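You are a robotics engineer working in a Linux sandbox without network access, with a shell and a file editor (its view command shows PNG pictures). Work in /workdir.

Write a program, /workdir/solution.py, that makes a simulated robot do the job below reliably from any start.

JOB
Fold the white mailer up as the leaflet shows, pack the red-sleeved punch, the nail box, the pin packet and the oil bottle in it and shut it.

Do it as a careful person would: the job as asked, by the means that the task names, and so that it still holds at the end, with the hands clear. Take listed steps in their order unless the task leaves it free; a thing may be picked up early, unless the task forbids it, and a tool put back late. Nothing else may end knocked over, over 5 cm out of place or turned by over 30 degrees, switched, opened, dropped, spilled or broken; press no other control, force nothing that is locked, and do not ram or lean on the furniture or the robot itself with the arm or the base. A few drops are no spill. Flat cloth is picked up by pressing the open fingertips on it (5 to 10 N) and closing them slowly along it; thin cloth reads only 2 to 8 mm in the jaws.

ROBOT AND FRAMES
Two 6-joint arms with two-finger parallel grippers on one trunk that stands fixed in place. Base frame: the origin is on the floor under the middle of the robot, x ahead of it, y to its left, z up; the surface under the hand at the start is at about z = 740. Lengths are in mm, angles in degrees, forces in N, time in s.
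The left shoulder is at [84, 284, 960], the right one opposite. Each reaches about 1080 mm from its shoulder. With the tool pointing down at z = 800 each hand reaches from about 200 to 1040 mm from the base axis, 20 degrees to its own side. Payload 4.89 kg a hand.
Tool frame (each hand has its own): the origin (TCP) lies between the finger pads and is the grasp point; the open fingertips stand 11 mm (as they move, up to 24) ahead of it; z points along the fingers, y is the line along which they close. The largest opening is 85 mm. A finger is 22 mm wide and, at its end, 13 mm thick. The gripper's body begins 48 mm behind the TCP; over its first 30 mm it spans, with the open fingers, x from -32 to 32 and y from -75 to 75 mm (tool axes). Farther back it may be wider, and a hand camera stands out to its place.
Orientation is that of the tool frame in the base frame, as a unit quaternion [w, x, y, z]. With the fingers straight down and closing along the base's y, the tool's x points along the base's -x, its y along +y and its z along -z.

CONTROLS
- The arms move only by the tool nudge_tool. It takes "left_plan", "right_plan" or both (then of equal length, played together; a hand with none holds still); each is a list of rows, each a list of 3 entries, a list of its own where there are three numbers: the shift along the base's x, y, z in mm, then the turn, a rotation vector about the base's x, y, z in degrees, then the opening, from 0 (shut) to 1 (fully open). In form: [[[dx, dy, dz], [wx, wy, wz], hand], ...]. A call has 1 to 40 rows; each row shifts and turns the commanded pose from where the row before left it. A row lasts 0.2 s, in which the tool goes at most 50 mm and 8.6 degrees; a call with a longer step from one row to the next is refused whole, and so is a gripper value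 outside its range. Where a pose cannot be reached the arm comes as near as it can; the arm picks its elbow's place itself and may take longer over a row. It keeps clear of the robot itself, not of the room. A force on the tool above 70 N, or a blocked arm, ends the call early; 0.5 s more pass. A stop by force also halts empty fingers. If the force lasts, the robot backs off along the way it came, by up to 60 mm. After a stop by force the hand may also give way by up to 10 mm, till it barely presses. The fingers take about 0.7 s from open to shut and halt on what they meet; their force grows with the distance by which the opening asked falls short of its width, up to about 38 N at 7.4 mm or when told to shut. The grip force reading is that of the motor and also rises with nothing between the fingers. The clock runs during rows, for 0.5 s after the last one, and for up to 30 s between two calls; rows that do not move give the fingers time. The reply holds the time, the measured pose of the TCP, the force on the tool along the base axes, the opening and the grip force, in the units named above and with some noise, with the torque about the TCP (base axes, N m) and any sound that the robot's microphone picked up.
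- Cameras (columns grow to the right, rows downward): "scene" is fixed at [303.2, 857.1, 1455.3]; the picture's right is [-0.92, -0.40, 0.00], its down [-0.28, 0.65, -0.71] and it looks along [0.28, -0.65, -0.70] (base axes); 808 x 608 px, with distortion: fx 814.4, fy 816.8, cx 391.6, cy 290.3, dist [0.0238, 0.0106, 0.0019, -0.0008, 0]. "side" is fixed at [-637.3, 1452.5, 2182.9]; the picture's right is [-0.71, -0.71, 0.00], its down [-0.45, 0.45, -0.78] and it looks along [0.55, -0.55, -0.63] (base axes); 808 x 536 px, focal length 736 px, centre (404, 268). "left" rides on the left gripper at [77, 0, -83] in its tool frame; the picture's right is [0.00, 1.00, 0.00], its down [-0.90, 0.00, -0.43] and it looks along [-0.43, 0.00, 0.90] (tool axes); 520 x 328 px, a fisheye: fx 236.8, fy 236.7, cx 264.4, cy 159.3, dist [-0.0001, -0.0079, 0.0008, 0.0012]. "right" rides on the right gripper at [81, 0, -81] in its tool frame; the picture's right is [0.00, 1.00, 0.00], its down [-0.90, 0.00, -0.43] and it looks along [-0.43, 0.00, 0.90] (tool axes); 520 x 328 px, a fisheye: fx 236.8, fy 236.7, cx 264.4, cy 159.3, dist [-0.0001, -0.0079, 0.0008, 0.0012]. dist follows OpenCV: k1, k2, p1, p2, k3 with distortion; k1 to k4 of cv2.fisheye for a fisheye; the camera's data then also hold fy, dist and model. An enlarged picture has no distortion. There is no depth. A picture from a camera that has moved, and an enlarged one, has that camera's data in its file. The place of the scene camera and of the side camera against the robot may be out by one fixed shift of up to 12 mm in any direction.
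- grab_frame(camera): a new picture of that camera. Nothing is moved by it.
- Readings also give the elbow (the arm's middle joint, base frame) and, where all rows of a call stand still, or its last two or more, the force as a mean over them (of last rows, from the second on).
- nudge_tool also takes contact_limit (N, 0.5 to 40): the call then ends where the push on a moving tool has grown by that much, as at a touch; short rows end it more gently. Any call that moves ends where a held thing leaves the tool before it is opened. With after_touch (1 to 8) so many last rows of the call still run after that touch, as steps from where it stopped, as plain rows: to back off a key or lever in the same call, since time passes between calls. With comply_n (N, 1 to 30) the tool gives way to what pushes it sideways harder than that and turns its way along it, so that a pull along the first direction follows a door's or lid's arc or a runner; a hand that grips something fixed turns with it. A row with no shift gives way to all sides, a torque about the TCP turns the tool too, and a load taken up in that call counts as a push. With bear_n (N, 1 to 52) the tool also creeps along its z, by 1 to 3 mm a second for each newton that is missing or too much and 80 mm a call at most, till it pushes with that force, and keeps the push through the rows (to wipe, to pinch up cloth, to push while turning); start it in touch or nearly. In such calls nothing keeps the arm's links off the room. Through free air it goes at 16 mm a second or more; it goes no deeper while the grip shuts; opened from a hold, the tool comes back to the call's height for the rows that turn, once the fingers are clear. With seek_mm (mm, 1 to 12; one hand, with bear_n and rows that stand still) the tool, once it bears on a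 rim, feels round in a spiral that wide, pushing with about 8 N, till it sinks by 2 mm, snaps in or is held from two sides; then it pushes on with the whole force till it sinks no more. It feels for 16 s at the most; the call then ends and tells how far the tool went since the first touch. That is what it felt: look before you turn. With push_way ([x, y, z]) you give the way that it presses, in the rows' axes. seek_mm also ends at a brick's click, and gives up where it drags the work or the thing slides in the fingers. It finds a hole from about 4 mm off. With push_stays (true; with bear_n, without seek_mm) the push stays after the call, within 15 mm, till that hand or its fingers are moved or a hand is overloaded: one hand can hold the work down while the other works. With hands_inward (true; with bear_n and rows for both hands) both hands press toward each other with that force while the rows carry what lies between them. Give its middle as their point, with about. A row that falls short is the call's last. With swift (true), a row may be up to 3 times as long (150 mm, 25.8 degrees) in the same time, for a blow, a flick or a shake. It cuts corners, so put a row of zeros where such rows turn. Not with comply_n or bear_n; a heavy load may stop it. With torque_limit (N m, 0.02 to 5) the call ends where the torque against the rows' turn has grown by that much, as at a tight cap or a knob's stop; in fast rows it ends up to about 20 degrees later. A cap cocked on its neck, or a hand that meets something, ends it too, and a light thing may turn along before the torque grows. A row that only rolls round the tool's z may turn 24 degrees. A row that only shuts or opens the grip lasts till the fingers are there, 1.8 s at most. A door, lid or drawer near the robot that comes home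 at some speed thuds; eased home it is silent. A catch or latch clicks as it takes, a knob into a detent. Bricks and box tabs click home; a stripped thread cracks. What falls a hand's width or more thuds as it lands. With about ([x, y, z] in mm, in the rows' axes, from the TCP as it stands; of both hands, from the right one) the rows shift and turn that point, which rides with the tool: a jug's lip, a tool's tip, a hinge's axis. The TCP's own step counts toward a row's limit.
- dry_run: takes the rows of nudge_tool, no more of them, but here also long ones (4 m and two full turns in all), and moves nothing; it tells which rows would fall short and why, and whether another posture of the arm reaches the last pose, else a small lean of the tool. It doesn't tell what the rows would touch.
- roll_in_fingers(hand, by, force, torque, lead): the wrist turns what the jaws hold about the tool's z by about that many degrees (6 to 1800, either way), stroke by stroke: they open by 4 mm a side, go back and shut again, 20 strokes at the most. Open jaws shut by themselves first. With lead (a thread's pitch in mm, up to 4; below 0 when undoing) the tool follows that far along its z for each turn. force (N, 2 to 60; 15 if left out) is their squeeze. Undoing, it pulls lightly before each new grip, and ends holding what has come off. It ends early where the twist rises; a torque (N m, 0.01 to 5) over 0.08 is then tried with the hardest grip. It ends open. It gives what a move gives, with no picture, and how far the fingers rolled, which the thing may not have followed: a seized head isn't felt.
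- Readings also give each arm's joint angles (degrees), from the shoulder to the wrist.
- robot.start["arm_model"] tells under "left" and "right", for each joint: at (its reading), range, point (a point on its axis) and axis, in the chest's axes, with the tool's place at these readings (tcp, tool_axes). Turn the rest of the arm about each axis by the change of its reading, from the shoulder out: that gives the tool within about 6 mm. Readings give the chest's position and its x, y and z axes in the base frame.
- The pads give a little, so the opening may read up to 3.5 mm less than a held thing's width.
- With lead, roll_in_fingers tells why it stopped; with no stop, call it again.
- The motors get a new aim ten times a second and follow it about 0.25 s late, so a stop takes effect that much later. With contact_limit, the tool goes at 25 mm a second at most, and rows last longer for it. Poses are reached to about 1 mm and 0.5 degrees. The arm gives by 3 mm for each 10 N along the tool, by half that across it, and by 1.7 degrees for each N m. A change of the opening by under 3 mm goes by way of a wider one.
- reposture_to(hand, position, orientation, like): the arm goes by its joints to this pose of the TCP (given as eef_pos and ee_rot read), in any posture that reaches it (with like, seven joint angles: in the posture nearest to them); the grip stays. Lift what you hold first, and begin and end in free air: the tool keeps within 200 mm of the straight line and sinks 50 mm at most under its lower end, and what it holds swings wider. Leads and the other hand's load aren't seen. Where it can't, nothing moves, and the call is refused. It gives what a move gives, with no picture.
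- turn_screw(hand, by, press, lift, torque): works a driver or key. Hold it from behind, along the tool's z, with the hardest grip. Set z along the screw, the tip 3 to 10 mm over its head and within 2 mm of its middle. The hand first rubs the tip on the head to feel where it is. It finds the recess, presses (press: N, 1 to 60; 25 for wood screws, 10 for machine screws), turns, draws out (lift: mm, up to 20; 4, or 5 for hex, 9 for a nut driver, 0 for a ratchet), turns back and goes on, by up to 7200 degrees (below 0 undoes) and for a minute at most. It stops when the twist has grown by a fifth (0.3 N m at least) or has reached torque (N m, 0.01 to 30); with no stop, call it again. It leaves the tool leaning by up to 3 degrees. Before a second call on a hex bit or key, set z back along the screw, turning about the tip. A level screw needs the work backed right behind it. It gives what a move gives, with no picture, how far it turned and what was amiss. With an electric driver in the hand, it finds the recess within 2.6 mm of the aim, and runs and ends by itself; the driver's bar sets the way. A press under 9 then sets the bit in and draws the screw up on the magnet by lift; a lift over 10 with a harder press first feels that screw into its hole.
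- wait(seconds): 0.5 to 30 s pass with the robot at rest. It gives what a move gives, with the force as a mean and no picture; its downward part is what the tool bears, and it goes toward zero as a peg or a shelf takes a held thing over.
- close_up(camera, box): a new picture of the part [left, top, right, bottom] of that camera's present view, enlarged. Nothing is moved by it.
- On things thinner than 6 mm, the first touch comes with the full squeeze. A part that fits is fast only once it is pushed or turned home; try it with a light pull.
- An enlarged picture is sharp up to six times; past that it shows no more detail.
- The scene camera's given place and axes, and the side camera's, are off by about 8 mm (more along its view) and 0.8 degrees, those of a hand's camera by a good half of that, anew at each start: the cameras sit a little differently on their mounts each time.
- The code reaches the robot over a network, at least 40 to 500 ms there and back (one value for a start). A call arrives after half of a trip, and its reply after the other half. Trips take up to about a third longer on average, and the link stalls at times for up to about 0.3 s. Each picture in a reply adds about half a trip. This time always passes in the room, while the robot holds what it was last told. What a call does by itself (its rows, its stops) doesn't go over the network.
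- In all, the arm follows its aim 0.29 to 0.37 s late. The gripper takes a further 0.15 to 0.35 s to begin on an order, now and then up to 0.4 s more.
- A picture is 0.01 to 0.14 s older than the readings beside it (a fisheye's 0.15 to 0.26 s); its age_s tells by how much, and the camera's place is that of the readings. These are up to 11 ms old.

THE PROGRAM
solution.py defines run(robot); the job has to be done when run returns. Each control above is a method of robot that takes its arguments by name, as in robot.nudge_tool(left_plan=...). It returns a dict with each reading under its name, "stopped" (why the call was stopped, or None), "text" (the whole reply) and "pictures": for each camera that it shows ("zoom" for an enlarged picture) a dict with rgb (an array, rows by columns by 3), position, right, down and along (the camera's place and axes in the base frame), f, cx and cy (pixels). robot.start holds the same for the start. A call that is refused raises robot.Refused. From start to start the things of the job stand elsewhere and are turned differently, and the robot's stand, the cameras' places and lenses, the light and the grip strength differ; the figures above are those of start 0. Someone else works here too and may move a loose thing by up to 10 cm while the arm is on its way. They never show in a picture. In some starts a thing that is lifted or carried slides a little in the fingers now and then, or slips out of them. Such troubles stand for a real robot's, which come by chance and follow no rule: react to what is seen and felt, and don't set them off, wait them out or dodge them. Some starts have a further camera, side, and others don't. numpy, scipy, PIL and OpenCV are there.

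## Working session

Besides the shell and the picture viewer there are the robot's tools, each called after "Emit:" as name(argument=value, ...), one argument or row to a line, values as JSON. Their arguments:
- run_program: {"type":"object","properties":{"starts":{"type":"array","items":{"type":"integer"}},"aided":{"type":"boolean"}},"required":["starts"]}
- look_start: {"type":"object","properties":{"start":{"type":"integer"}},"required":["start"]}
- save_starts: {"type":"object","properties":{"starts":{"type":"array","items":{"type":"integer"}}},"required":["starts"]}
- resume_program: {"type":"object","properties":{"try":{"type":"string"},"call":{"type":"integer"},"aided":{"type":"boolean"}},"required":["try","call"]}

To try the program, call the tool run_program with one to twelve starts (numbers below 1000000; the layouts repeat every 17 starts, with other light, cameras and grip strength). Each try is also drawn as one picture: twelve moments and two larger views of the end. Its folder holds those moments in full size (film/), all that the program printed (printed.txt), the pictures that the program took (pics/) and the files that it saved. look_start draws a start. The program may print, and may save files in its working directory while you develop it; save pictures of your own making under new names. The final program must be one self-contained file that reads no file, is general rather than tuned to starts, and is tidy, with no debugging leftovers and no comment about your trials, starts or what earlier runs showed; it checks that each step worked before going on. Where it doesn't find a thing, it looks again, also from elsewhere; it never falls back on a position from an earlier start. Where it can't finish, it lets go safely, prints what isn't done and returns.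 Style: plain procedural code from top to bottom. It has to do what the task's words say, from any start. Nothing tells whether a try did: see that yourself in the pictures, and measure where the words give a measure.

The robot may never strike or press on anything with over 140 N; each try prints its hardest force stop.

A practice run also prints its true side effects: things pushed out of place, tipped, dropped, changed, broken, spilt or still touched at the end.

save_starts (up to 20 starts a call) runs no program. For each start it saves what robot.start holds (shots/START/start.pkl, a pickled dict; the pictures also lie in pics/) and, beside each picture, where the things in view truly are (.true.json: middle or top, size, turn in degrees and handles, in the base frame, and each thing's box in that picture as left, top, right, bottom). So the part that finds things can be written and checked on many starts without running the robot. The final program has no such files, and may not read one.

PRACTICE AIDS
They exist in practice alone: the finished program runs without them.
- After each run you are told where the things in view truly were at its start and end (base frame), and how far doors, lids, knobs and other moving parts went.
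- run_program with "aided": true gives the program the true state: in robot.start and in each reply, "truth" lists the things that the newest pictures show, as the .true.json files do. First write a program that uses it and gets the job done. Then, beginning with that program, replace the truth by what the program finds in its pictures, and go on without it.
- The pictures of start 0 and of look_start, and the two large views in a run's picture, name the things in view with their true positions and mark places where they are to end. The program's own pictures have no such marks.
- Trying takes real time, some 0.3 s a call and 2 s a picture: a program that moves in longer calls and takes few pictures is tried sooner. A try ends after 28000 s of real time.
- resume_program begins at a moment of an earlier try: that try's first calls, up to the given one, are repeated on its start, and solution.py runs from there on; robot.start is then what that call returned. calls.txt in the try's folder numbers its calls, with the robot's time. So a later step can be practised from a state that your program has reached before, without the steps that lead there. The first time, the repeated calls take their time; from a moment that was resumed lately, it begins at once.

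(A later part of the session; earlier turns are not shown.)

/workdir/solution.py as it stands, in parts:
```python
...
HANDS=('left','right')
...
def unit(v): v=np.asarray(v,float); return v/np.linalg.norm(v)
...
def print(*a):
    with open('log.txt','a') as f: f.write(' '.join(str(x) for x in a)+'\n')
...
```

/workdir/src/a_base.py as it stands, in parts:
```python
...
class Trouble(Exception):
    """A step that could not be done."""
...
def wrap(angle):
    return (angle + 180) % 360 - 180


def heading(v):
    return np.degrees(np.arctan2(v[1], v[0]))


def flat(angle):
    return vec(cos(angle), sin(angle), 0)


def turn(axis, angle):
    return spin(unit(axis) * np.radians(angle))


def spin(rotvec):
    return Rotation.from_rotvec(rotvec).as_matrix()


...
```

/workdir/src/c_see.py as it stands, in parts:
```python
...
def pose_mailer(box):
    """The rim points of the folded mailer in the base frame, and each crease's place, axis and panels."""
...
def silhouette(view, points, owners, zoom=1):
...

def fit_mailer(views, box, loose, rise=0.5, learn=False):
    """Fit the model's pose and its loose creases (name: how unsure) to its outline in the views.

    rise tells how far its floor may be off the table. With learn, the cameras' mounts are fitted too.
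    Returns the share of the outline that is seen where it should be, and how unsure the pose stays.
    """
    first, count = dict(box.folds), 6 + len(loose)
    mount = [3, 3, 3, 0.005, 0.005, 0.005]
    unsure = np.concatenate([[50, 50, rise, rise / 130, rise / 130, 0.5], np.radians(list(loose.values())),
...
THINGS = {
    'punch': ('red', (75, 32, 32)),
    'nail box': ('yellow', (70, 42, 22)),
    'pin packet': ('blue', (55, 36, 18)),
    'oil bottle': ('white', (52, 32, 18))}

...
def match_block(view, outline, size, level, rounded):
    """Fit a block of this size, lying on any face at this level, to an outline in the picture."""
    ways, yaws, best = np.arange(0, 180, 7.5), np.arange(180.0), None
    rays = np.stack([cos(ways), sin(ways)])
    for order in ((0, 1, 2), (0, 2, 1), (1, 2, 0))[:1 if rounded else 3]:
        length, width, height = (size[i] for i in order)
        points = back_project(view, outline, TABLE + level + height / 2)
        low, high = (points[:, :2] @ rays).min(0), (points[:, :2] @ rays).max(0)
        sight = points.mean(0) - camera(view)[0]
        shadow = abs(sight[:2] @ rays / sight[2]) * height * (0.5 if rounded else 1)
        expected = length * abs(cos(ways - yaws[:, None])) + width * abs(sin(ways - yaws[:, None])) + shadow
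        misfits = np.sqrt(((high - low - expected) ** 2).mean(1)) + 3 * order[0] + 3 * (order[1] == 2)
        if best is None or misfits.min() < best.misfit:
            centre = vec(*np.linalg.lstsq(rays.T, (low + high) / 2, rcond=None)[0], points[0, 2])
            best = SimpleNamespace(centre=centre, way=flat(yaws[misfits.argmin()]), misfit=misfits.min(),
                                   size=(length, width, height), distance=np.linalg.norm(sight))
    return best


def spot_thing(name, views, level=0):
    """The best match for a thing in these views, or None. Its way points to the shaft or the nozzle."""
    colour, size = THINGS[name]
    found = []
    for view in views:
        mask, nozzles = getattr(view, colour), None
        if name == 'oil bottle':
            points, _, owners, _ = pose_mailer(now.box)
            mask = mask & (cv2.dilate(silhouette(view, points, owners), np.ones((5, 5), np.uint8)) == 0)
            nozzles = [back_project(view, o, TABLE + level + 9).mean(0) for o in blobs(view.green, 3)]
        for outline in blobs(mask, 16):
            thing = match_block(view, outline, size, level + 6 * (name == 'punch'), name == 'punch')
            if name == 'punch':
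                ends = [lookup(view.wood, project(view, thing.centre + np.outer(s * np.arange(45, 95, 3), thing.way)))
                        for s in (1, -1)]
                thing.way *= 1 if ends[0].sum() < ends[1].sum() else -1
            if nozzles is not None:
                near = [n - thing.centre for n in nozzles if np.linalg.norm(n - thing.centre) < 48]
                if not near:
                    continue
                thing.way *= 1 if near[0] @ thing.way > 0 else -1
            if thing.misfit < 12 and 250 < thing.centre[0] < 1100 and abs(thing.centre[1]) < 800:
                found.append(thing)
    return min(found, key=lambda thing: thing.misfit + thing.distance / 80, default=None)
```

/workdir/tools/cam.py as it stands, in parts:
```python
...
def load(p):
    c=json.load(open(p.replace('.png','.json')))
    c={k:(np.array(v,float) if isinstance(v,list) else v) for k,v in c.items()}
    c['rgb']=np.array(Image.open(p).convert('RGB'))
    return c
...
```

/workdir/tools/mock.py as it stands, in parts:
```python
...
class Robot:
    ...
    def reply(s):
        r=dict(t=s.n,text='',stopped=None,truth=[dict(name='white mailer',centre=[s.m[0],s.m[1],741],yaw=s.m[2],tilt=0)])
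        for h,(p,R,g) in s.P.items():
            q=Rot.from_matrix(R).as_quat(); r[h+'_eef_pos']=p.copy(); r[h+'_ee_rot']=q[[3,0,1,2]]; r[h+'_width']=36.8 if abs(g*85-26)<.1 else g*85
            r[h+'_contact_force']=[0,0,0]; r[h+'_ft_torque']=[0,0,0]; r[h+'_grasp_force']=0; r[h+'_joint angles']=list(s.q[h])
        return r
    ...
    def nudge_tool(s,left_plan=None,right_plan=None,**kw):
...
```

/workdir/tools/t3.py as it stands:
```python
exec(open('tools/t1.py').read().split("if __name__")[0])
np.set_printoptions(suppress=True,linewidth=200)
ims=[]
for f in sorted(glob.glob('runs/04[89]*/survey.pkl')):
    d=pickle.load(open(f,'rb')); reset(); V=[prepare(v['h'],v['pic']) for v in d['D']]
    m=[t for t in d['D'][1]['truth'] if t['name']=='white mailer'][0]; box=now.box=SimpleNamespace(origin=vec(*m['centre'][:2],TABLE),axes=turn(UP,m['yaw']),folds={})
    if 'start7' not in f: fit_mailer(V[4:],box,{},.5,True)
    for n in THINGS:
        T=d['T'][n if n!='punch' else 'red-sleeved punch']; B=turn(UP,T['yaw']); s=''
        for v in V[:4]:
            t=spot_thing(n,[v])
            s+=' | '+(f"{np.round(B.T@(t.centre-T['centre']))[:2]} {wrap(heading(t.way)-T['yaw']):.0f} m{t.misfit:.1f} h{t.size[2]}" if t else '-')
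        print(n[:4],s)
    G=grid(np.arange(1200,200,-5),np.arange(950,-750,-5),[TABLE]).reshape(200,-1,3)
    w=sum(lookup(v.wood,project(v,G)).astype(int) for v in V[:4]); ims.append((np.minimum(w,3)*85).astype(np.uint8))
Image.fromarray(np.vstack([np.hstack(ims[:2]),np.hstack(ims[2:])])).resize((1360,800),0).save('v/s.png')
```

```bash
cd /workdir
cat > src/b_arms.py <<'EOF'
# ---------------------------------------------------------------- tool poses
# A waypoint is (place, axes, opening, least number of rows); None keeps what was before.

def pointing(camera_way, z=(0, 0, -1)):
    """Tool axes with the fingers along z and the camera on the given side."""
    z = unit(z)
    x = unit(camera_way - z * (z @ camera_way))
    return np.stack([x, np.cross(z, x), z], 1)


def leaning(angle, toward, camera_way=None):
    """Tool axes that lean from the upright toward one side."""
    toward = unit(toward)
    return pointing(toward if camera_way is None else camera_way, -toward * sin(angle) - UP * cos(angle))


def rolled(angle):
    """Upright tool axes; at zero the camera is on the robot's side."""
    return pointing(-flat(angle))


UPRIGHT = pointing((0, -1, 0))


def finger_reach(opening):
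    """How far the fingertips stand ahead of the TCP."""
    return np.sqrt(57.2 ** 2 - (opening / 2 - 5.7) ** 2) - 32.8


def tip_at(point, axes, opening, rows=1):
    return point - axes[:, 2] * finger_reach(opening), axes, opening, rows


def at(point, axes, opening=0, x=0, y=0, rows=1):
    """The fingertips' point (x, y) at a point of the mailer's frame, mirrored to the side at work."""
    to_base = now.axes * (now.side, 1, 1)
    point = now.origin + to_base @ (point - x * axes[:, 0] - y * axes[:, 1])
    return tip_at(point, pointing(to_base @ axes[:, 0], to_base @ axes[:, 2]), opening, rows)


def stay(rows, opening=None):
    return None, None, opening, rows


def shifted(hand, by, rows=1):
    return now.aim[hand][0] + by, None, None, rows


def over(hand, waypoint, height):
    """The way to a waypoint that keeps this height over the table until it is above it."""
    start, end = (vec(p[0], p[1], max(p[2], TABLE + height)) for p in (now.aim[hand][0], waypoint[0]))
    return [(start, None, None, 1), (end, waypoint[1], waypoint[2], 1), waypoint]


def set_frame(place, yaw):
    now.origin, now.axes = vec(place[0], place[1], TABLE), turn(UP, yaw)


def work_on(side):
    """Choose the right (1) or left (-1) side. Returns the hand that holds and the hand that folds."""
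    now.side = side
    return HANDS[::side]


# ---------------------------------------------------------------- arms

def posture(hand, place, axes):
    """How far past its easy range the arm is at these poses, its last joint's angle, and its wrist's parts."""
    side = 1 if hand == 'left' else -1
    z = axes[..., 2]
    wrist = place - 242 * z
    out = wrist - (60, 420 * side, 960)
    bearing = np.arctan2(out[..., 1], out[..., 0])
    bearing += side * np.arcsin(134 / np.maximum(np.hypot(out[..., 0], out[..., 1]), 134))
    normal = np.stack([-np.sin(bearing), np.cos(bearing), 0 * bearing], -1)
    link = unit(np.cross(z, normal) + 1e-9)
    span = np.linalg.norm(out - 100 * link + 134 * side * normal, axis=-1)
    roll = np.degrees(np.arctan2((np.cross(link, axes[..., 0]) * z).sum(-1), -(link * axes[..., 0]).sum(-1)))
    strain = np.maximum.reduce([span - 795, 225 - span, 3 * (abs(roll) - 160), 0 * span])
    return strain, roll, np.stack([wrist, wrist - 100 * link, wrist - 100 * link + 134 * side * normal], -2)


def measured(hand):
    w, x, y, z = now.reply[hand + '_ee_rot']
    return vec(*now.reply[hand + '_eef_pos']), Rotation.from_quat([x, y, z, w]).as_matrix()


def force(hand):
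    return vec(*now.reply[hand + '_contact_force'])


def width(hand):
    return now.reply[hand + '_width']


def resync(hand, share=1.0):
    """Bring the kept aim in line with the measured pose, less what the arm gives under its load."""
    (place, axes), push, (aim_place, aim_axes, opening) = measured(hand), force(hand), now.aim[hand]
    if np.linalg.norm(push) > 2.5:
        place = place - 0.15 * push - 0.15 * (push @ axes[:, 2]) * axes[:, 2]
    off = Rotation.from_matrix(axes @ aim_axes.T).as_rotvec()
    now.aim[hand] = aim_place + share * (place - aim_place), spin(share * off) @ aim_axes, opening


def lean_and_roll(axes):
    across = np.cross(-UP, axes[:, 2])
    lean = unit(across + 1e-12) * np.arctan2(np.linalg.norm(across), -axes[2, 2])
    return lean, heading(-spin(-lean) @ axes[:, 0])


def interpolate(hand, way, step, swing):
    """One pose for each row along the waypoints. The tool rolls the way that its last joint allows."""
    (place, axes, opening), poses = now.aim[hand], []
    for waypoint in way:
        goal, goal_axes, goal_opening = (old if new is None else new for old, new in zip((place, axes, opening), waypoint))
        (lean, roll), (goal_lean, goal_roll) = lean_and_roll(axes), lean_and_roll(goal_axes)
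        joint = posture(hand, goal, goal_axes)[1] - posture(hand, place, axes)[1]
        roll_by = joint + wrap(goal_roll - roll - joint)
        count = int(max(waypoint[3], np.ceil(np.linalg.norm(goal - place) / step), np.ceil(abs(roll_by) / swing)))
        while True:
            parts = np.linspace(0, 1, count + 1)
            turns = [spin(lean + (goal_lean - lean) * t) @ rolled(roll + roll_by * t) for t in parts]
            if Rotation.from_matrix([b @ a.T for a, b in zip(turns, turns[1:])]).magnitude().max() <= np.radians(swing):
                break
            count += 1
        poses += [(place + (goal - place) * t, r, opening + (goal_opening - opening) * t) for t, r in zip(parts[1:], turns[1:])]
        place, axes, opening = goal, goal_axes, goal_opening
    return poses


def rows_for(hand, poses):
    return [[(b[0] - a[0]).tolist(), Rotation.from_matrix(b[1] @ a[1].T).as_rotvec(degrees=True).tolist(),
             float(np.clip(b[2] / FULL, 0, 1))] for a, b in zip([now.aim[hand]] + poses, poses)]


def move(ways, step=45, swing=8, **options):
    """Take each hand along its waypoints. Tells whether a touch that was asked for ended the move."""
    plans = {hand: interpolate(hand, way, step, swing) for hand, way in ways.items()}
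    if now.rehearsal is not None:
        for hand, plan in plans.items():
            now.rehearsal[hand] += plan
            now.aim[hand] = plan[-1]
        return False
    while any(plans.values()):
        count = min(40, max(map(len, plans.values())))
        for hand, plan in plans.items():
            plan += [(plan or [now.aim[hand]])[-1]] * (count - len(plan))
        try:
            now.reply = now.robot.nudge_tool(**{hand + '_plan': rows_for(hand, plan[:count])
                                                for hand, plan in plans.items()}, **options)
        except now.robot.Refused as refusal:
            raise Trouble(f'a move was refused: {refusal}')
        text, stopped = now.reply['text'], now.reply['stopped'] or ''
        row = re.search(r'row (\d+)', stopped)
        count = int(np.clip(int(row.group(1)), 1, count)) if row else count
        now.clicks += text.count('click')
        for hand, plan in plans.items():
            now.aim[hand] = plan[count - 1]
            if stopped or 'bear_n' in options or 'out of reach' in text:
                resync(hand)
            elif np.linalg.norm(force(hand)) < 2.5:
                resync(hand, 0.3)
            plan[:count] = interpolate(hand, [plan[count - 1] + (1,)], step, swing) if stopped else []
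        for hand, least in list(now.held.items()):
            if width(hand) < least:
                del now.held[hand]
                raise Trouble(f'the {hand} hand lost its hold')
        if 'out of reach' in text:
            raise Trouble('a pose was out of reach')
        if 'as was asked' in stopped:
            return True
        if stopped and 'held thing' not in stopped:
            raise Trouble(stopped)
    return False


def feel_along(hand, way, limit=12):
    """Go slowly along a way that should be free."""
    if move({hand: way}, contact_limit=limit):
        raise Trouble(f'the {hand} hand met something in its way')


def bear(hand, newtons, way=(stay(6),)):
    """Press down with this force, and go on pressing until the hand is moved again."""
    move({hand: way}, bear_n=newtons, push_stays=True, push_way=[0, 0, -1])


def check_hold(hand, least, most, what):
    """Make sure that the jaws have shut on a thing this wide, and watch the hold from now on."""
    if now.rehearsal is None:
        if not least <= width(hand) <= most:
            raise Trouble(f'the {hand} hand missed {what}')
        now.held[hand] = least


def let_go(hand, opening, lift=110):
    now.held.pop(hand, None)
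    move({hand: [shifted(hand, 3 * UP), stay(3, opening), shifted(hand, lift * UP, 3)]})


def withdraw():
    """Put down what is held, open a little and draw both hands back the way that their fingers point."""
    for hand in HANDS:
        try:
            if now.held.pop(hand, None) and force(hand)[2] < 3:
                move({hand: [shifted(hand, (TABLE + 5 - now.aim[hand][0][2]) * UP)]}, contact_limit=5)
            back = -50 * now.aim[hand][1][:, 2]
            move({hand: [shifted(hand, 2 * UP), stay(3, min(FULL, width(hand) + 10)), shifted(hand, back, 5),
                         shifted(hand, back + 60 * UP, 3)]})
        except Trouble as trouble:
            print(trouble)


EOF
python3 - <<'EOF'
s=open('/workdir/src/c_see.py').read()
s=s.replace("('red', (75, 32, 32))","('red', (60, 32, 32))").replace("('white', (52, 32, 18))","('white', (50, 31, 16))")
a=s.index("        shadow = abs(sight"); b=s.index("        if best is None or")
s=s[:a]+'''        ends, sides = length * abs(cos(ways - yaws[:, None])), width * abs(sin(ways - yaws[:, None]))
        slant = abs(sight[:2] @ rays / sight[2]) * height
        misses = high - low - ends - (np.hypot(sides, slant) if rounded else sides + slant)
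        misfits = np.hypot(misses.std(1), 0.4 * misses.mean(1)) + 1.5 * (height > size[2])
'''+s[b:]
s=s.replace("thing.misfit < 12","thing.misfit < 6").replace("thing.distance / 80","thing.distance / 150")
s=s.replace("('white', (50, 31, 16))","('white', (50, 31, 18))")
s=s.replace('''def fit_mailer(views''','''def search_folds(views, box, names):
    """Turn each of these creases in turn to where the model covers the most white and the least wood."""
    worths = [view.white * 1.2 - view.wood * 0.8 - 0.2 for view in views]
    expected = {name: box.folds.get(name, 0) for name in names}
    for name in names * min(2, len(names)):
        scores = {}
        for box.folds[name] in [expected[name]] + list(range(0, 100, 8)):
            points, _, owners, _ = pose_mailer(box)
            scores[box.folds[name]] = sum((silhouette(view, points, owners) * worth).sum() for view, worth in
                                          zip(views, worths)) - abs(box.folds[name] - expected[name])
        box.folds[name] = max(scores, key=scores.get)


def fit_mailer(views''')
open('/workdir/src/c_see.py','w').write(s)
EOF
python3 tools/t3.py
```

```text
punc  | [-880.  603.] 130 m1.5 h32 | [-26.  -7.] 1 m3.6 h32 | [-927.  751.] 104 m2.4 h32 | [-28.  -8.] 1 m2.2 h32
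nail  | [-1. -1.] 1 m1.7 h22 | [-6.  4.] 2 m4.5 h22 | [-2. -0.] 1 m2.6 h22 | -
pin   | [ 3. -1.] -179 m3.4 h18 | - | [ 3. -3.] -179 m4.5 h18 | [  2. -11.] 174 m5.6 h18
oil   | [-11.   1.] -2 m2.9 h18 | [-16.   8.] -90 m3.4 h50 | [-11.   4.] -3 m5.4 h18 | -
punc  | [-378. 1034.] 97 m1.6 h32 | [-27.   3.] 1 m2.2 h32 | [-341. 1187.] 72 m1.9 h32 | [-28.   3.] 1 m2.8 h32
nail  | [-1. -1.] -1 m2.0 h22 | [ 2. -3.] 4 m6.0 h22 | [0. 0.] 3 m1.9 h22 | [-3. -1.] -2 m5.7 h22
pin   | [-1.  1.] 178 m3.9 h18 | - | [ 0. -1.] -180 m3.8 h18 | -
oil   | [-10.   2.] -1 m2.8 h18 | - | [-11.   1.] 5 m4.2 h18 | -
punc  | [  417. -1027.] -88 m1.9 h32 | [-31.  -1.] 1 m5.9 h32 | [  415. -1025.] 73 m4.7 h32 | [-32.  -2.] 1 m2.3 h32
nail  | [ 0. -1.] -180 m1.6 h22 | - | [-2. -2.] -180 m2.2 h22 | -
pin   | [2. 2.] -2 m2.7 h18 | [0. 1.] 1 m4.3 h18 | [4. 0.] -1 m4.6 h18 | [ 1. -1.] -1 m3.8 h18
oil   | [-13.   1.] 0 m3.7 h18 | - | [-11.   2.] 3 m5.0 h18 | -
punc  | [-501. 1008.] -79 m2.1 h32 | [-27.  -3.] 0 m3.3 h32 | [-498.  999.] 77 m3.9 h32 | [-29.  -0.] 1 m2.5 h32
nail  | [ 0. -1.] 0 m2.2 h22 | [ 1. -2.] 4 m5.4 h22 | [-0.  2.] -2 m2.1 h22 | -
pin   | [-1.  2.] -176 m5.1 h18 | - | [ 5. -2.] -180 m4.1 h18 | -
oil   | [-10.  -1.] 2 m4.3 h18 | - | [-13.   2.] -2 m5.1 h18 | -
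```

```bash
cd /workdir; ls; wc -l src/* lib.py e/*.py; cat src/a_base.py src/b_arms.py
```

```text
__pycache__
e
lg
lib.py
mk
pics
runs
shots
solution.py
src
start0
tools
v
   68 src/a_base.py
  213 src/b_arms.py
  307 src/c_see.py
  172 lib.py
   22 e/e1.py
   27 e/e2.py
   24 e/e3.py
   14 e/e4.py
   41 e/e5.py
   18 e/e6.py
   24 e/e7.py
  136 e/f1.py
  136 e/f1_038.py
   50 e/f2.py
   50 e/f2_046.py
   30 e/f3.py
   30 e/f3_046.py
    6 e/r1.py
   12 e/r2.py
   15 e/s1.py
 1395 total
"""Fold the white mailer, pack the four things in it and shut it.

Lengths are in mm and angles in degrees. The mailer's own frame has its origin on the table under
the middle of its floor, u along the front wall to the right, v toward the lid and z up.
"""
import re
from types import SimpleNamespace

import cv2
import numpy as np
from scipy.spatial.transform import Rotation

HANDS = ('left', 'right')
TABLE = 740.0
CARD = 3.0
FULL = 85.0
UP = np.array([0.0, 0.0, 1.0])

now = SimpleNamespace()


class Trouble(Exception):
    """A step that could not be done."""


# ---------------------------------------------------------------- geometry

def vec(*values):
    return np.array(values, float)


def unit(v):
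    v = np.asarray(v, float)
    return v / np.linalg.norm(v, axis=-1, keepdims=True)


def sin(angle):
    return np.sin(np.radians(angle))


def cos(angle):
    return np.cos(np.radians(angle))


def wrap(angle):
    return (angle + 180) % 360 - 180


def heading(v):
    return np.degrees(np.arctan2(v[1], v[0]))


def flat(angle):
    return vec(cos(angle), sin(angle), 0)


def turn(axis, angle):
    return spin(unit(axis) * np.radians(angle))


def spin(rotvec):
    return Rotation.from_rotvec(rotvec).as_matrix()


def grid(*axes):
    return np.stack(np.meshgrid(*axes, indexing='ij'), -1).reshape(-1, len(axes)).astype(float)


# ---------------------------------------------------------------- tool poses
# A waypoint is (place, axes, opening, least number of rows); None keeps what was before.

def pointing(camera_way, z=(0, 0, -1)):
    """Tool axes with the fingers along z and the camera on the given side."""
    z = unit(z)
    x = unit(camera_way - z * (z @ camera_way))
    return np.stack([x, np.cross(z, x), z], 1)


def leaning(angle, toward, camera_way=None):
    """Tool axes that lean from the upright toward one side."""
    toward = unit(toward)
    return pointing(toward if camera_way is None else camera_way, -toward * sin(angle) - UP * cos(angle))


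def rolled(angle):
    """Upright tool axes; at zero the camera is on the robot's side."""
    return pointing(-flat(angle))


UPRIGHT = pointing((0, -1, 0))


def finger_reach(opening):
    """How far the fingertips stand ahead of the TCP."""
    return np.sqrt(57.2 ** 2 - (opening / 2 - 5.7) ** 2) - 32.8


def tip_at(point, axes, opening, rows=1):
    return point - axes[:, 2] * finger_reach(opening), axes, opening, rows


def at(point, axes, opening=0, x=0, y=0, rows=1):
    """The fingertips' point (x, y) at a point of the mailer's frame, mirrored to the side at work."""
    to_base = now.axes * (now.side, 1, 1)
    point = now.origin + to_base @ (point - x * axes[:, 0] - y * axes[:, 1])
    return tip_at(point, pointing(to_base @ axes[:, 0], to_base @ axes[:, 2]), opening, rows)


def stay(rows, opening=None):
    return None, None, opening, rows


def shifted(hand, by, rows=1):
    return now.aim[hand][0] + by, None, None, rows


def over(hand, waypoint, height):
    """The way to a waypoint that keeps this height over the table until it is above it."""
    start, end = (vec(p[0], p[1], max(p[2], TABLE + height)) for p in (now.aim[hand][0], waypoint[0]))
    return [(start, None, None, 1), (end, waypoint[1], waypoint[2], 1), waypoint]


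def set_frame(place, yaw):
    now.origin, now.axes = vec(place[0], place[1], TABLE), turn(UP, yaw)


def work_on(side):
    """Choose the right (1) or left (-1) side. Returns the hand that holds and the hand that folds."""
    now.side = side
    return HANDS[::side]


# ---------------------------------------------------------------- arms

def posture(hand, place, axes):
    """How far past its easy range the arm is at these poses, its last joint's angle, and its wrist's parts."""
    side = 1 if hand == 'left' else -1
    z = axes[..., 2]
    wrist = place - 242 * z
    out = wrist - (60, 420 * side, 960)
    bearing = np.arctan2(out[..., 1], out[..., 0])
    bearing += side * np.arcsin(134 / np.maximum(np.hypot(out[..., 0], out[..., 1]), 134))
    normal = np.stack([-np.sin(bearing), np.cos(bearing), 0 * bearing], -1)
    link = unit(np.cross(z, normal) + 1e-9)
    span = np.linalg.norm(out - 100 * link + 134 * side * normal, axis=-1)
    roll = np.degrees(np.arctan2((np.cross(link, axes[..., 0]) * z).sum(-1), -(link * axes[..., 0]).sum(-1)))
    strain = np.maximum.reduce([span - 795, 225 - span, 3 * (abs(roll) - 160), 0 * span])
    return strain, roll, np.stack([wrist, wrist - 100 * link, wrist - 100 * link + 134 * side * normal], -2)


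def measured(hand):
    w, x, y, z = now.reply[hand + '_ee_rot']
    return vec(*now.reply[hand + '_eef_pos']), Rotation.from_quat([x, y, z, w]).as_matrix()


def force(hand):
    return vec(*now.reply[hand + '_contact_force'])


def width(hand):
    return now.reply[hand + '_width']


def resync(hand, share=1.0):
    """Bring the kept aim in line with the measured pose, less what the arm gives under its load."""
    (place, axes), push, (aim_place, aim_axes, opening) = measured(hand), force(hand), now.aim[hand]
    if np.linalg.norm(push) > 2.5:
        place = place - 0.15 * push - 0.15 * (push @ axes[:, 2]) * axes[:, 2]
    off = Rotation.from_matrix(axes @ aim_axes.T).as_rotvec()
    now.aim[hand] = aim_place + share * (place - aim_place), spin(share * off) @ aim_axes, opening


def lean_and_roll(axes):
    across = np.cross(-UP, axes[:, 2])
    lean = unit(across + 1e-12) * np.arctan2(np.linalg.norm(across), -axes[2, 2])
    return lean, heading(-spin(-lean) @ axes[:, 0])


def interpolate(hand, way, step, swing):
    """One pose for each row along the waypoints. The tool rolls the way that its last joint allows."""
    (place, axes, opening), poses = now.aim[hand], []
    for waypoint in way:
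        goal, goal_axes, goal_opening = (old if new is None else new for old, new in zip((place, axes, opening), waypoint))
        (lean, roll), (goal_lean, goal_roll) = lean_and_roll(axes), lean_and_roll(goal_axes)
        joint = posture(hand, goal, goal_axes)[1] - posture(hand, place, axes)[1]
        roll_by = joint + wrap(goal_roll - roll - joint)
        count = int(max(waypoint[3], np.ceil(np.linalg.norm(goal - place) / step), np.ceil(abs(roll_by) / swing)))
        while True:
            parts = np.linspace(0, 1, count + 1)
            turns = [spin(lean + (goal_lean - lean) * t) @ rolled(roll + roll_by * t) for t in parts]
            if Rotation.from_matrix([b @ a.T for a, b in zip(turns, turns[1:])]).magnitude().max() <= np.radians(swing):
                break
            count += 1
        poses += [(place + (goal - place) * t, r, opening + (goal_opening - opening) * t) for t, r in zip(parts[1:], turns[1:])]
        place, axes, opening = goal, goal_axes, goal_opening
    return poses


def rows_for(hand, poses):
    return [[(b[0] - a[0]).tolist(), Rotation.from_matrix(b[1] @ a[1].T).as_rotvec(degrees=True).tolist(),
             float(np.clip(b[2] / FULL, 0, 1))] for a, b in zip([now.aim[hand]] + poses, poses)]


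def move(ways, step=45, swing=8, **options):
    """Take each hand along its waypoints. Tells whether a touch that was asked for ended the move."""
    plans = {hand: interpolate(hand, way, step, swing) for hand, way in ways.items()}
    if now.rehearsal is not None:
        for hand, plan in plans.items():
            now.rehearsal[hand] += plan
            now.aim[hand] = plan[-1]
        return False
    while any(plans.values()):
        count = min(40, max(map(len, plans.values())))
        for hand, plan in plans.items():
            plan += [(plan or [now.aim[hand]])[-1]] * (count - len(plan))
        try:
            now.reply = now.robot.nudge_tool(**{hand + '_plan': rows_for(hand, plan[:count])
                                                for hand, plan in plans.items()}, **options)
        except now.robot.Refused as refusal:
            raise Trouble(f'a move was refused: {refusal}')
        text, stopped = now.reply['text'], now.reply['stopped'] or ''
        row = re.search(r'row (\d+)', stopped)
        count = int(np.clip(int(row.group(1)), 1, count)) if row else count
        now.clicks += text.count('click')
        for hand, plan in plans.items():
            now.aim[hand] = plan[count - 1]
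            if stopped or 'bear_n' in options or 'out of reach' in text:
                resync(hand)
            elif np.linalg.norm(force(hand)) < 2.5:
                resync(hand, 0.3)
            plan[:count] = interpolate(hand, [plan[count - 1] + (1,)], step, swing) if stopped else []
        for hand, least in list(now.held.items()):
            if width(hand) < least:
                del now.held[hand]
                raise Trouble(f'the {hand} hand lost its hold')
        if 'out of reach' in text:
            raise Trouble('a pose was out of reach')
        if 'as was asked' in stopped:
            return True
        if stopped and 'held thing' not in stopped:
            raise Trouble(stopped)
    return False


def feel_along(hand, way, limit=12):
    """Go slowly along a way that should be free."""
    if move({hand: way}, contact_limit=limit):
        raise Trouble(f'the {hand} hand met something in its way')


def bear(hand, newtons, way=(stay(6),)):
    """Press down with this force, and go on pressing until the hand is moved again."""
    move({hand: way}, bear_n=newtons, push_stays=True, push_way=[0, 0, -1])


def check_hold(hand, least, most, what):
    """Make sure that the jaws have shut on a thing this wide, and watch the hold from now on."""
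    if now.rehearsal is None:
        if not least <= width(hand) <= most:
            raise Trouble(f'the {hand} hand missed {what}')
        now.held[hand] = least


def let_go(hand, opening, lift=110):
    now.held.pop(hand, None)
    move({hand: [shifted(hand, 3 * UP), stay(3, opening), shifted(hand, lift * UP, 3)]})


def withdraw():
    """Put down what is held, open a little and draw both hands back the way that their fingers point."""
    for hand in HANDS:
        try:
            if now.held.pop(hand, None) and force(hand)[2] < 3:
                move({hand: [shifted(hand, (TABLE + 5 - now.aim[hand][0][2]) * UP)]}, contact_limit=5)
            back = -50 * now.aim[hand][1][:, 2]
            move({hand: [shifted(hand, 2 * UP), stay(3, min(FULL, width(hand) + 10)), shifted(hand, back, 5),
                         shifted(hand, back + 60 * UP, 3)]})
        except Trouble as trouble:
            print(trouble)
```

```bash
cd /workdir; cat src/c_see.py
```

```text
# ---------------------------------------------------------------- pictures

def prepare(hand, picture):
    """A hand camera's picture with its colours taken relative to the table's wood."""
    rgb = picture['rgb'].astype(np.float32) + 3
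    warmth = np.log(rgb[..., 0] / rgb[..., 2])
    warm = (warmth > 0.3) & (warmth < 0.9) & (rgb[..., 0] > 50)
    if warm.sum() > 8000 or hand not in now.wood:
        now.wood[hand] = np.median(rgb[warm], 0)
    rgb /= now.wood[hand]
    r, g, b = np.moveaxis(np.log(cv2.GaussianBlur(rgb, (0, 0), 0.7)), -1, 0)
    cool, green = b - r, g - (r + b) / 2
    return SimpleNamespace(
        hand=hand, lens=picture, slip=np.zeros(6), tint=rgb[..., 2] - rgb[..., 0],
        wood=(abs(cool) < 0.17) & (abs(green) < 0.1) & (r > -0.9),
        card=(cool > 0.24) & (cool < 0.6) & (abs(green) < 0.09) & (b > -0.1),
        white=(cool > 0.24) & (cool < 0.6) & (abs(green) < 0.09) & (b > 0.4),
        red=(cool < -0.4) & (green < -0.35),
        yellow=(cool < -0.35) & (green > 0.12) & (r > -0.3),
        blue=(cool > 0.66) & (b > 0.1) & (green > -0.1),
        green=(green > 0.2) & (cool > -0.1) & (cool < 0.8) & (g > -1.2))


def camera(view):
    """The camera's place and axes, corrected for how it sits on its mount."""
    lens = view.lens
    axes = np.stack([lens['right'], lens['down'], lens['along']], 1)
    error = now.mount[view.hand] + view.slip
    return lens['position'] + axes @ error[:3], axes @ spin(error[3:])


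def bend(lens, angle):
    k, square = lens['dist'], angle * angle
    return angle * (1 + square * (k[0] + square * (k[1] + square * (k[2] + square * k[3]))))


def project(view, points):
    place, axes = camera(view)
    lens, d = view.lens, (points - place) @ axes
    r = np.hypot(d[..., 0], d[..., 1]) + 1e-9
    scale = bend(lens, np.minimum(np.arctan2(r, d[..., 2]), 1.5)) / r
    return d[..., :2] * scale[..., None] * (lens['f'], lens['fy']) + (lens['cx'], lens['cy'])


def back_project(view, pixels, z):
    """Where the rays through these pixels meet the level z."""
    place, axes = camera(view)
    lens = view.lens
    d = (pixels - (lens['cx'], lens['cy'])) / (lens['f'], lens['fy'])
    r = np.linalg.norm(d, axis=1, keepdims=True) + 1e-9
    angle = 2 * r - bend(lens, r)
    rays = np.hstack([d / r * np.sin(angle), np.cos(angle)]) @ axes.T
    return place + rays * (z - place[2]) / np.minimum(rays[:, 2:], -0.05)


def lookup(image, pixels):
    """The image's values at the nearest pixels; zero outside it."""
    x, y = np.moveaxis(np.rint(pixels).astype(int), -1, 0)
    inside = (x >= 0) & (x < image.shape[1]) & (y >= 0) & (y < image.shape[0])
    return image[np.where(inside, y, 0), np.where(inside, x, 0)] * inside


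# ---------------------------------------------------------------- the mailer's model

def cut_panels():
    """Each panel of the flat blank: its parent, a point on its crease, its way out and its outline."""
    def across(half):
        return half + [(-u, v) for u, v in half[::-1]]

    def along(half):
        return half + [(u, -v) for u, v in half[::-1]]

    corner = [(72 + 20 * cos(a), 268 + 20 * sin(a)) for a in range(0, 91, 30)]
    ear = [(104.8, 61), (158.8, 61), (158.8, 101), (135, 115.3), (104.8, 117.2)]
    wing = [(96.8, 122), (112, 126.3), (125.3, 137), (140.6, 156.8), (148, 170), (148, 209), (96.8, 227.5)]
    inner = [(175.9, 56), (233.4, 53), (233.4, 42), (235.4, 40), (235.4, 20), (233.4, 18)]
    panels = {
        'floor': (None, (0, 0), 0, across([(108.3, -59), (108.3, 59)])),
        'front': ('floor', (0, -59), -90, across([(5, -110), (10.5, -119.2), (104.8, -119.2), (104.8, -59)])),
        'back': ('floor', (0, 59), 90, across([(104.8, 59), (104.8, 120)])),
        'lid': ('back', (0, 120), 90, across([(96.8, 120), (96.8, 235)])),
        'tuck': ('lid', (0, 235), 90, across([(92, 235)] + corner))}
    for s, name in ((1, 'right '), (-1, 'left ')):
        for part, parent, u, outline in (
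                ('front ear', 'front', 104.8, [(u, -v) for u, v in ear]),
                ('back ear', 'back', 104.8, ear),
                ('wing', 'lid', 96.8, wing),
                ('outer', 'floor', 108.3, along([(108.3, 60.3), (169.1, 60.3)])),
                ('top', name + 'outer', 169.1, along([(169.1, 58), (175.9, 58)])),
                ('inner', name + 'top', 175.9, along(inner))):
            panels[name + part] = (parent, (s * u, 0), 90 - 90 * s, [(s * a, b) for a, b in outline])
    return panels


PANELS = cut_panels()


def rim(outline):
    """Points along an outline, on both faces of the card, with the outline's direction there."""
    points, ways = [], []
    for a, b in zip(np.array(outline, float), np.roll(outline, -1, 0)):
        count = int(np.ceil(np.linalg.norm(b - a) / 7))
        points += [a + (b - a) * i / count for i in range(count)]
        ways += [unit(b - a) * (i > 0) for i in range(count)]
    return (np.vstack([np.c_[points, np.full(len(points), z)] for z in (0, CARD)]),
            np.vstack([np.c_[ways, np.zeros(len(ways))]] * 2))


RIMS = {name: rim(panel[3]) for name, panel in PANELS.items()}


def pose_mailer(box):
    """The rim points of the folded mailer in the base frame, and each crease's place, axis and panels."""
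    frames, creases, points, ways, owners = {None: (box.axes, box.origin)}, {}, [], [], []
    for name, (parent, at, way, _) in PANELS.items():
        axes, origin = frames[parent]
        at, axis = vec(*at, CARD / 2), flat(way - 90)
        fold = turn(axis, box.folds.get(name, 0))
        frames[name] = axes @ fold, origin + axes @ (at - fold @ at)
        creases[name] = origin + axes @ at, axes @ axis, []
        above = name
        while above:
            creases[above][2].append(name)
            above = PANELS[above][0]
        points.append(RIMS[name][0] @ frames[name][0].T + frames[name][1])
        ways.append(RIMS[name][1] @ frames[name][0].T)
        owners += [name] * len(points[-1])
    return np.vstack(points), np.vstack(ways), np.array(owners), creases


def silhouette(view, points, owners, zoom=1):
    mask = np.zeros(np.multiply(view.wood.shape, zoom), np.uint8)
    pixels = np.rint(((project(view, points) + 0.5) * zoom - 0.5) * 16).astype(np.int32)
    for name in PANELS:
        for face in np.split(pixels[owners == name], 2):
            cv2.fillPoly(mask, [face], 1, shift=4)
    return cv2.morphologyEx(mask, cv2.MORPH_CLOSE, np.ones((4 * zoom + 1,) * 2, np.uint8))


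def outline_in(view, points, ways, owners):
    """The rim points on the mailer's outline in this view: their numbers, pixels, outward normals,
    and how far the outline shifts outward for each mm that they move."""
    mask = silhouette(view, points, owners, 3)
    pixels = project(view, points)
    along = project(view, points + ways) - pixels
    normals = unit(along[:, ::-1] * (1, -1) + 1e-9)
    ahead, behind = (lookup(mask, (pixels + d * normals) * 3 + 1) for d in (0.8, -0.8))
    normals *= np.where(ahead, -1, 1)[:, None]
    keep = np.flatnonzero((ahead != behind) & (np.linalg.norm(along, axis=1) > 0.1))
    pixels, normals = pixels[keep], normals[keep]
    gains = np.stack([((project(view, points[keep] + e) - pixels) * normals).sum(1) for e in np.eye(3)], 1)
    return keep, pixels, normals, gains


def edge_offsets(view, pixels, normals, span):
    """How far along each normal the card gives way to wood, and whether it does so within the span."""
    steps = np.arange(-span - 3, span + 3.1, 0.5)
    line = (pixels[:, None] + steps[:, None] * normals[:, None]).astype(np.float32)
    tint = cv2.remap(view.tint, line[..., 0], line[..., 1], cv2.INTER_LINEAR)
    drop = cv2.GaussianBlur(tint[:, :-4] - tint[:, 4:], (7, 1), 1.2)[:, 3:-3]
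    valid = lookup(view.card, line[:, 1:-11]) & lookup(view.wood, line[:, 11:-1])
    best = np.argmax(drop[:, 1:-1] * valid * np.exp(-(steps[6:-6] / span) ** 2 / 4), 1)
    before, at, after = (drop[np.arange(len(best)), best + i] for i in range(3))
    offsets = steps[6:-6][best] + np.clip((before - after) / np.minimum(before - 2 * at + after, -1e-6) / 4, -0.5, 0.5)
    return offsets, valid[np.arange(len(best)), best] & (at > 0.08)


def search_mailer(views, box, reach, swing, step):
    """Move the model to where, within this reach and swing, its outline best parts card from wood."""
    points, ways, owners, _ = pose_mailer(box)
    shifts = grid(np.arange(-reach, reach + 1, step), np.arange(-reach, reach + 1, step), [0])
    yaws = np.arange(-swing, swing + 0.1, step / 3)
    scores = np.zeros((len(yaws), len(shifts)))
    for view in views:
        keep, _, _, gains = outline_in(view, points, ways, owners)
        few = slice(None, None, len(keep) // 70 + 1)
        edge, out = points[keep[few]] - box.origin, unit(gains[few] * (1, 1, 0)) * step
        for i, yaw in enumerate(yaws):
            inner, outer = (project(view, (edge + d) @ turn(UP, yaw).T + box.origin + shifts[:, None])
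                            for d in (-out, out))
            card, wood = lookup(view.card, inner), lookup(view.wood, outer)
            scores[i] += (card & wood).sum(1) - lookup(view.wood, inner).sum(1)
    i, j = np.unravel_index(scores.argmax(), scores.shape)
    box.origin, box.axes = box.origin + shifts[j], turn(UP, yaws[i]) @ box.axes


def search_folds(views, box, names):
    """Turn each of these creases in turn to where the model covers the most white and the least wood."""
    worths = [view.white * 1.2 - view.wood * 0.8 - 0.2 for view in views]
    expected = {name: box.folds.get(name, 0) for name in names}
    for name in names * min(2, len(names)):
        scores = {}
        for box.folds[name] in [expected[name]] + list(range(0, 100, 8)):
            points, _, owners, _ = pose_mailer(box)
            scores[box.folds[name]] = sum((silhouette(view, points, owners) * worth).sum() for view, worth in
                                          zip(views, worths)) - abs(box.folds[name] - expected[name])
        box.folds[name] = max(scores, key=scores.get)


def fit_mailer(views, box, loose, rise=0.5, learn=False):
    """Fit the model's pose and its loose creases (name: how unsure) to its outline in the views.

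    rise tells how far its floor may be off the table. With learn, the cameras' mounts are fitted too.
    Returns the share of the outline that is seen where it should be, and how unsure the pose stays.
    """
    first, count = dict(box.folds), 6 + len(loose)
    mount = [3, 3, 3, 0.005, 0.005, 0.005]
    unsure = np.concatenate([[50, 50, rise, rise / 130, rise / 130, 0.5], np.radians(list(loose.values())),
                             np.multiply(mount * 2, 1 if learn else 1e-4)]
                            + [np.multiply(mount, 0.25 if now.calibrated or learn else 1)] * len(views))
    for span in (10, 8, 6, 4, 3, 2, 2, 2):
        points, ways, owners, creases = pose_mailer(box)
        state = np.concatenate([[0, 0, box.origin[2] - TABLE, -box.axes[1, 2], box.axes[0, 2], 0],
                                [np.radians(box.folds.get(n, 0) - first.get(n, 0)) for n in loose]]
                               + [now.mount[hand] * learn for hand in HANDS] + [view.slip for view in views])
        matrix, pull, hits, shown = np.diag(unsure ** -2.0), -state / unsure ** 2, 0, 1
        for k, view in enumerate(views):
            keep, pixels, normals, gains = outline_in(view, points, ways, owners)
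            if not len(keep):
                continue
            offsets, found = edge_offsets(view, pixels, normals, span)
            at, (place, axes) = points[keep], camera(view)
            slopes = np.zeros((len(keep), len(unsure)))
            slopes[:, :6] = np.c_[gains, np.cross(at - box.origin, gains)]
            for j, name in enumerate(loose):
                pivot, axis, moved = creases[name]
                slopes[:, 6 + j] = np.cross(at - pivot, gains) @ axis * np.isin(owners[keep], moved)
            for block in (HANDS.index(view.hand), 2 + k):
                slopes[:, count + 6 * block:][:, :6] = -np.c_[gains @ axes, np.cross(at - place, gains) @ axes]
            weights = found / (1 + (offsets / (span / 4)) ** 2) / (span / 2.5) ** 2
            matrix += slopes.T @ (slopes * weights[:, None])
            pull += slopes.T @ (offsets * weights)
            hits += (found & (abs(offsets) < 1.2)).sum()
            shown += (lookup(view.wood, pixels + 3 * normals) | lookup(view.wood, pixels - 3 * normals)).sum()
        change = np.linalg.solve(matrix, pull)
        box.origin, box.axes = box.origin + change[:3], spin(change[3:6]) @ box.axes
        for name, angle in zip(loose, np.degrees(change[6:count])):
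            box.folds[name] = box.folds.get(name, 0) + angle
        for held, part in zip([now.mount[hand] for hand in HANDS] + [view.slip for view in views],
                              change[count:].reshape(-1, 6)):
            held += part
    spread = np.sqrt(np.diag(np.linalg.inv(matrix)))
    return hits / shown, max(spread[0], spread[1], spread[5] * 100)


# ---------------------------------------------------------------- the things to pack

THINGS = {
    'punch': ('red', (60, 32, 32)),
    'nail box': ('yellow', (70, 42, 22)),
    'pin packet': ('blue', (55, 36, 18)),
    'oil bottle': ('white', (50, 31, 18))}


def blobs(mask, least):
    """The outlines of a mask's patches."""
    mask = cv2.morphologyEx(mask.astype(np.uint8), cv2.MORPH_CLOSE, np.ones((3, 3), np.uint8))
    outlines = cv2.findContours(mask, cv2.RETR_EXTERNAL, cv2.CHAIN_APPROX_NONE)[0]
    return [outline[:, 0].astype(float) for outline in outlines if len(outline) >= least]


def match_block(view, outline, size, level, rounded):
    """Fit a block of this size, lying on any face at this level, to an outline in the picture."""
    ways, yaws, best = np.arange(0, 180, 7.5), np.arange(180.0), None
    rays = np.stack([cos(ways), sin(ways)])
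    for order in ((0, 1, 2), (0, 2, 1), (1, 2, 0))[:1 if rounded else 3]:
        length, width, height = (size[i] for i in order)
        points = back_project(view, outline, TABLE + level + height / 2)
        low, high = (points[:, :2] @ rays).min(0), (points[:, :2] @ rays).max(0)
        sight = points.mean(0) - camera(view)[0]
        ends, sides = length * abs(cos(ways - yaws[:, None])), width * abs(sin(ways - yaws[:, None]))
        slant = abs(sight[:2] @ rays / sight[2]) * height
        misses = high - low - ends - (np.hypot(sides, slant) if rounded else sides + slant)
        misfits = np.hypot(misses.std(1), 0.4 * misses.mean(1)) + 1.5 * (height > size[2])
        if best is None or misfits.min() < best.misfit:
            centre = vec(*np.linalg.lstsq(rays.T, (low + high) / 2, rcond=None)[0], points[0, 2])
            best = SimpleNamespace(centre=centre, way=flat(yaws[misfits.argmin()]), misfit=misfits.min(),
                                   size=(length, width, height), distance=np.linalg.norm(sight))
    return best


def spot_thing(name, views, level=0):
    """The best match for a thing in these views, or None. Its way points to the shaft or the nozzle."""
    colour, size = THINGS[name]
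    found = []
    for view in views:
        mask, nozzles = getattr(view, colour), None
        if name == 'oil bottle':
            points, _, owners, _ = pose_mailer(now.box)
            mask = mask & (cv2.dilate(silhouette(view, points, owners), np.ones((5, 5), np.uint8)) == 0)
            nozzles = [back_project(view, o, TABLE + level + 9).mean(0) for o in blobs(view.green, 3)]
        for outline in blobs(mask, 16):
            thing = match_block(view, outline, size, level + 6 * (name == 'punch'), name == 'punch')
            if name == 'punch':
                ends = [lookup(view.wood, project(view, thing.centre + np.outer(s * np.arange(45, 95, 3), thing.way)))
                        for s in (1, -1)]
                thing.way *= 1 if ends[0].sum() < ends[1].sum() else -1
            if nozzles is not None:
                near = [n - thing.centre for n in nozzles if np.linalg.norm(n - thing.centre) < 48]
                if not near:
                    continue
                thing.way *= 1 if near[0] @ thing.way > 0 else -1
            if thing.misfit < 6 and 250 < thing.centre[0] < 1100 and abs(thing.centre[1]) < 800:
                found.append(thing)
    return min(found, key=lambda thing: thing.misfit + thing.distance / 150, default=None)
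```

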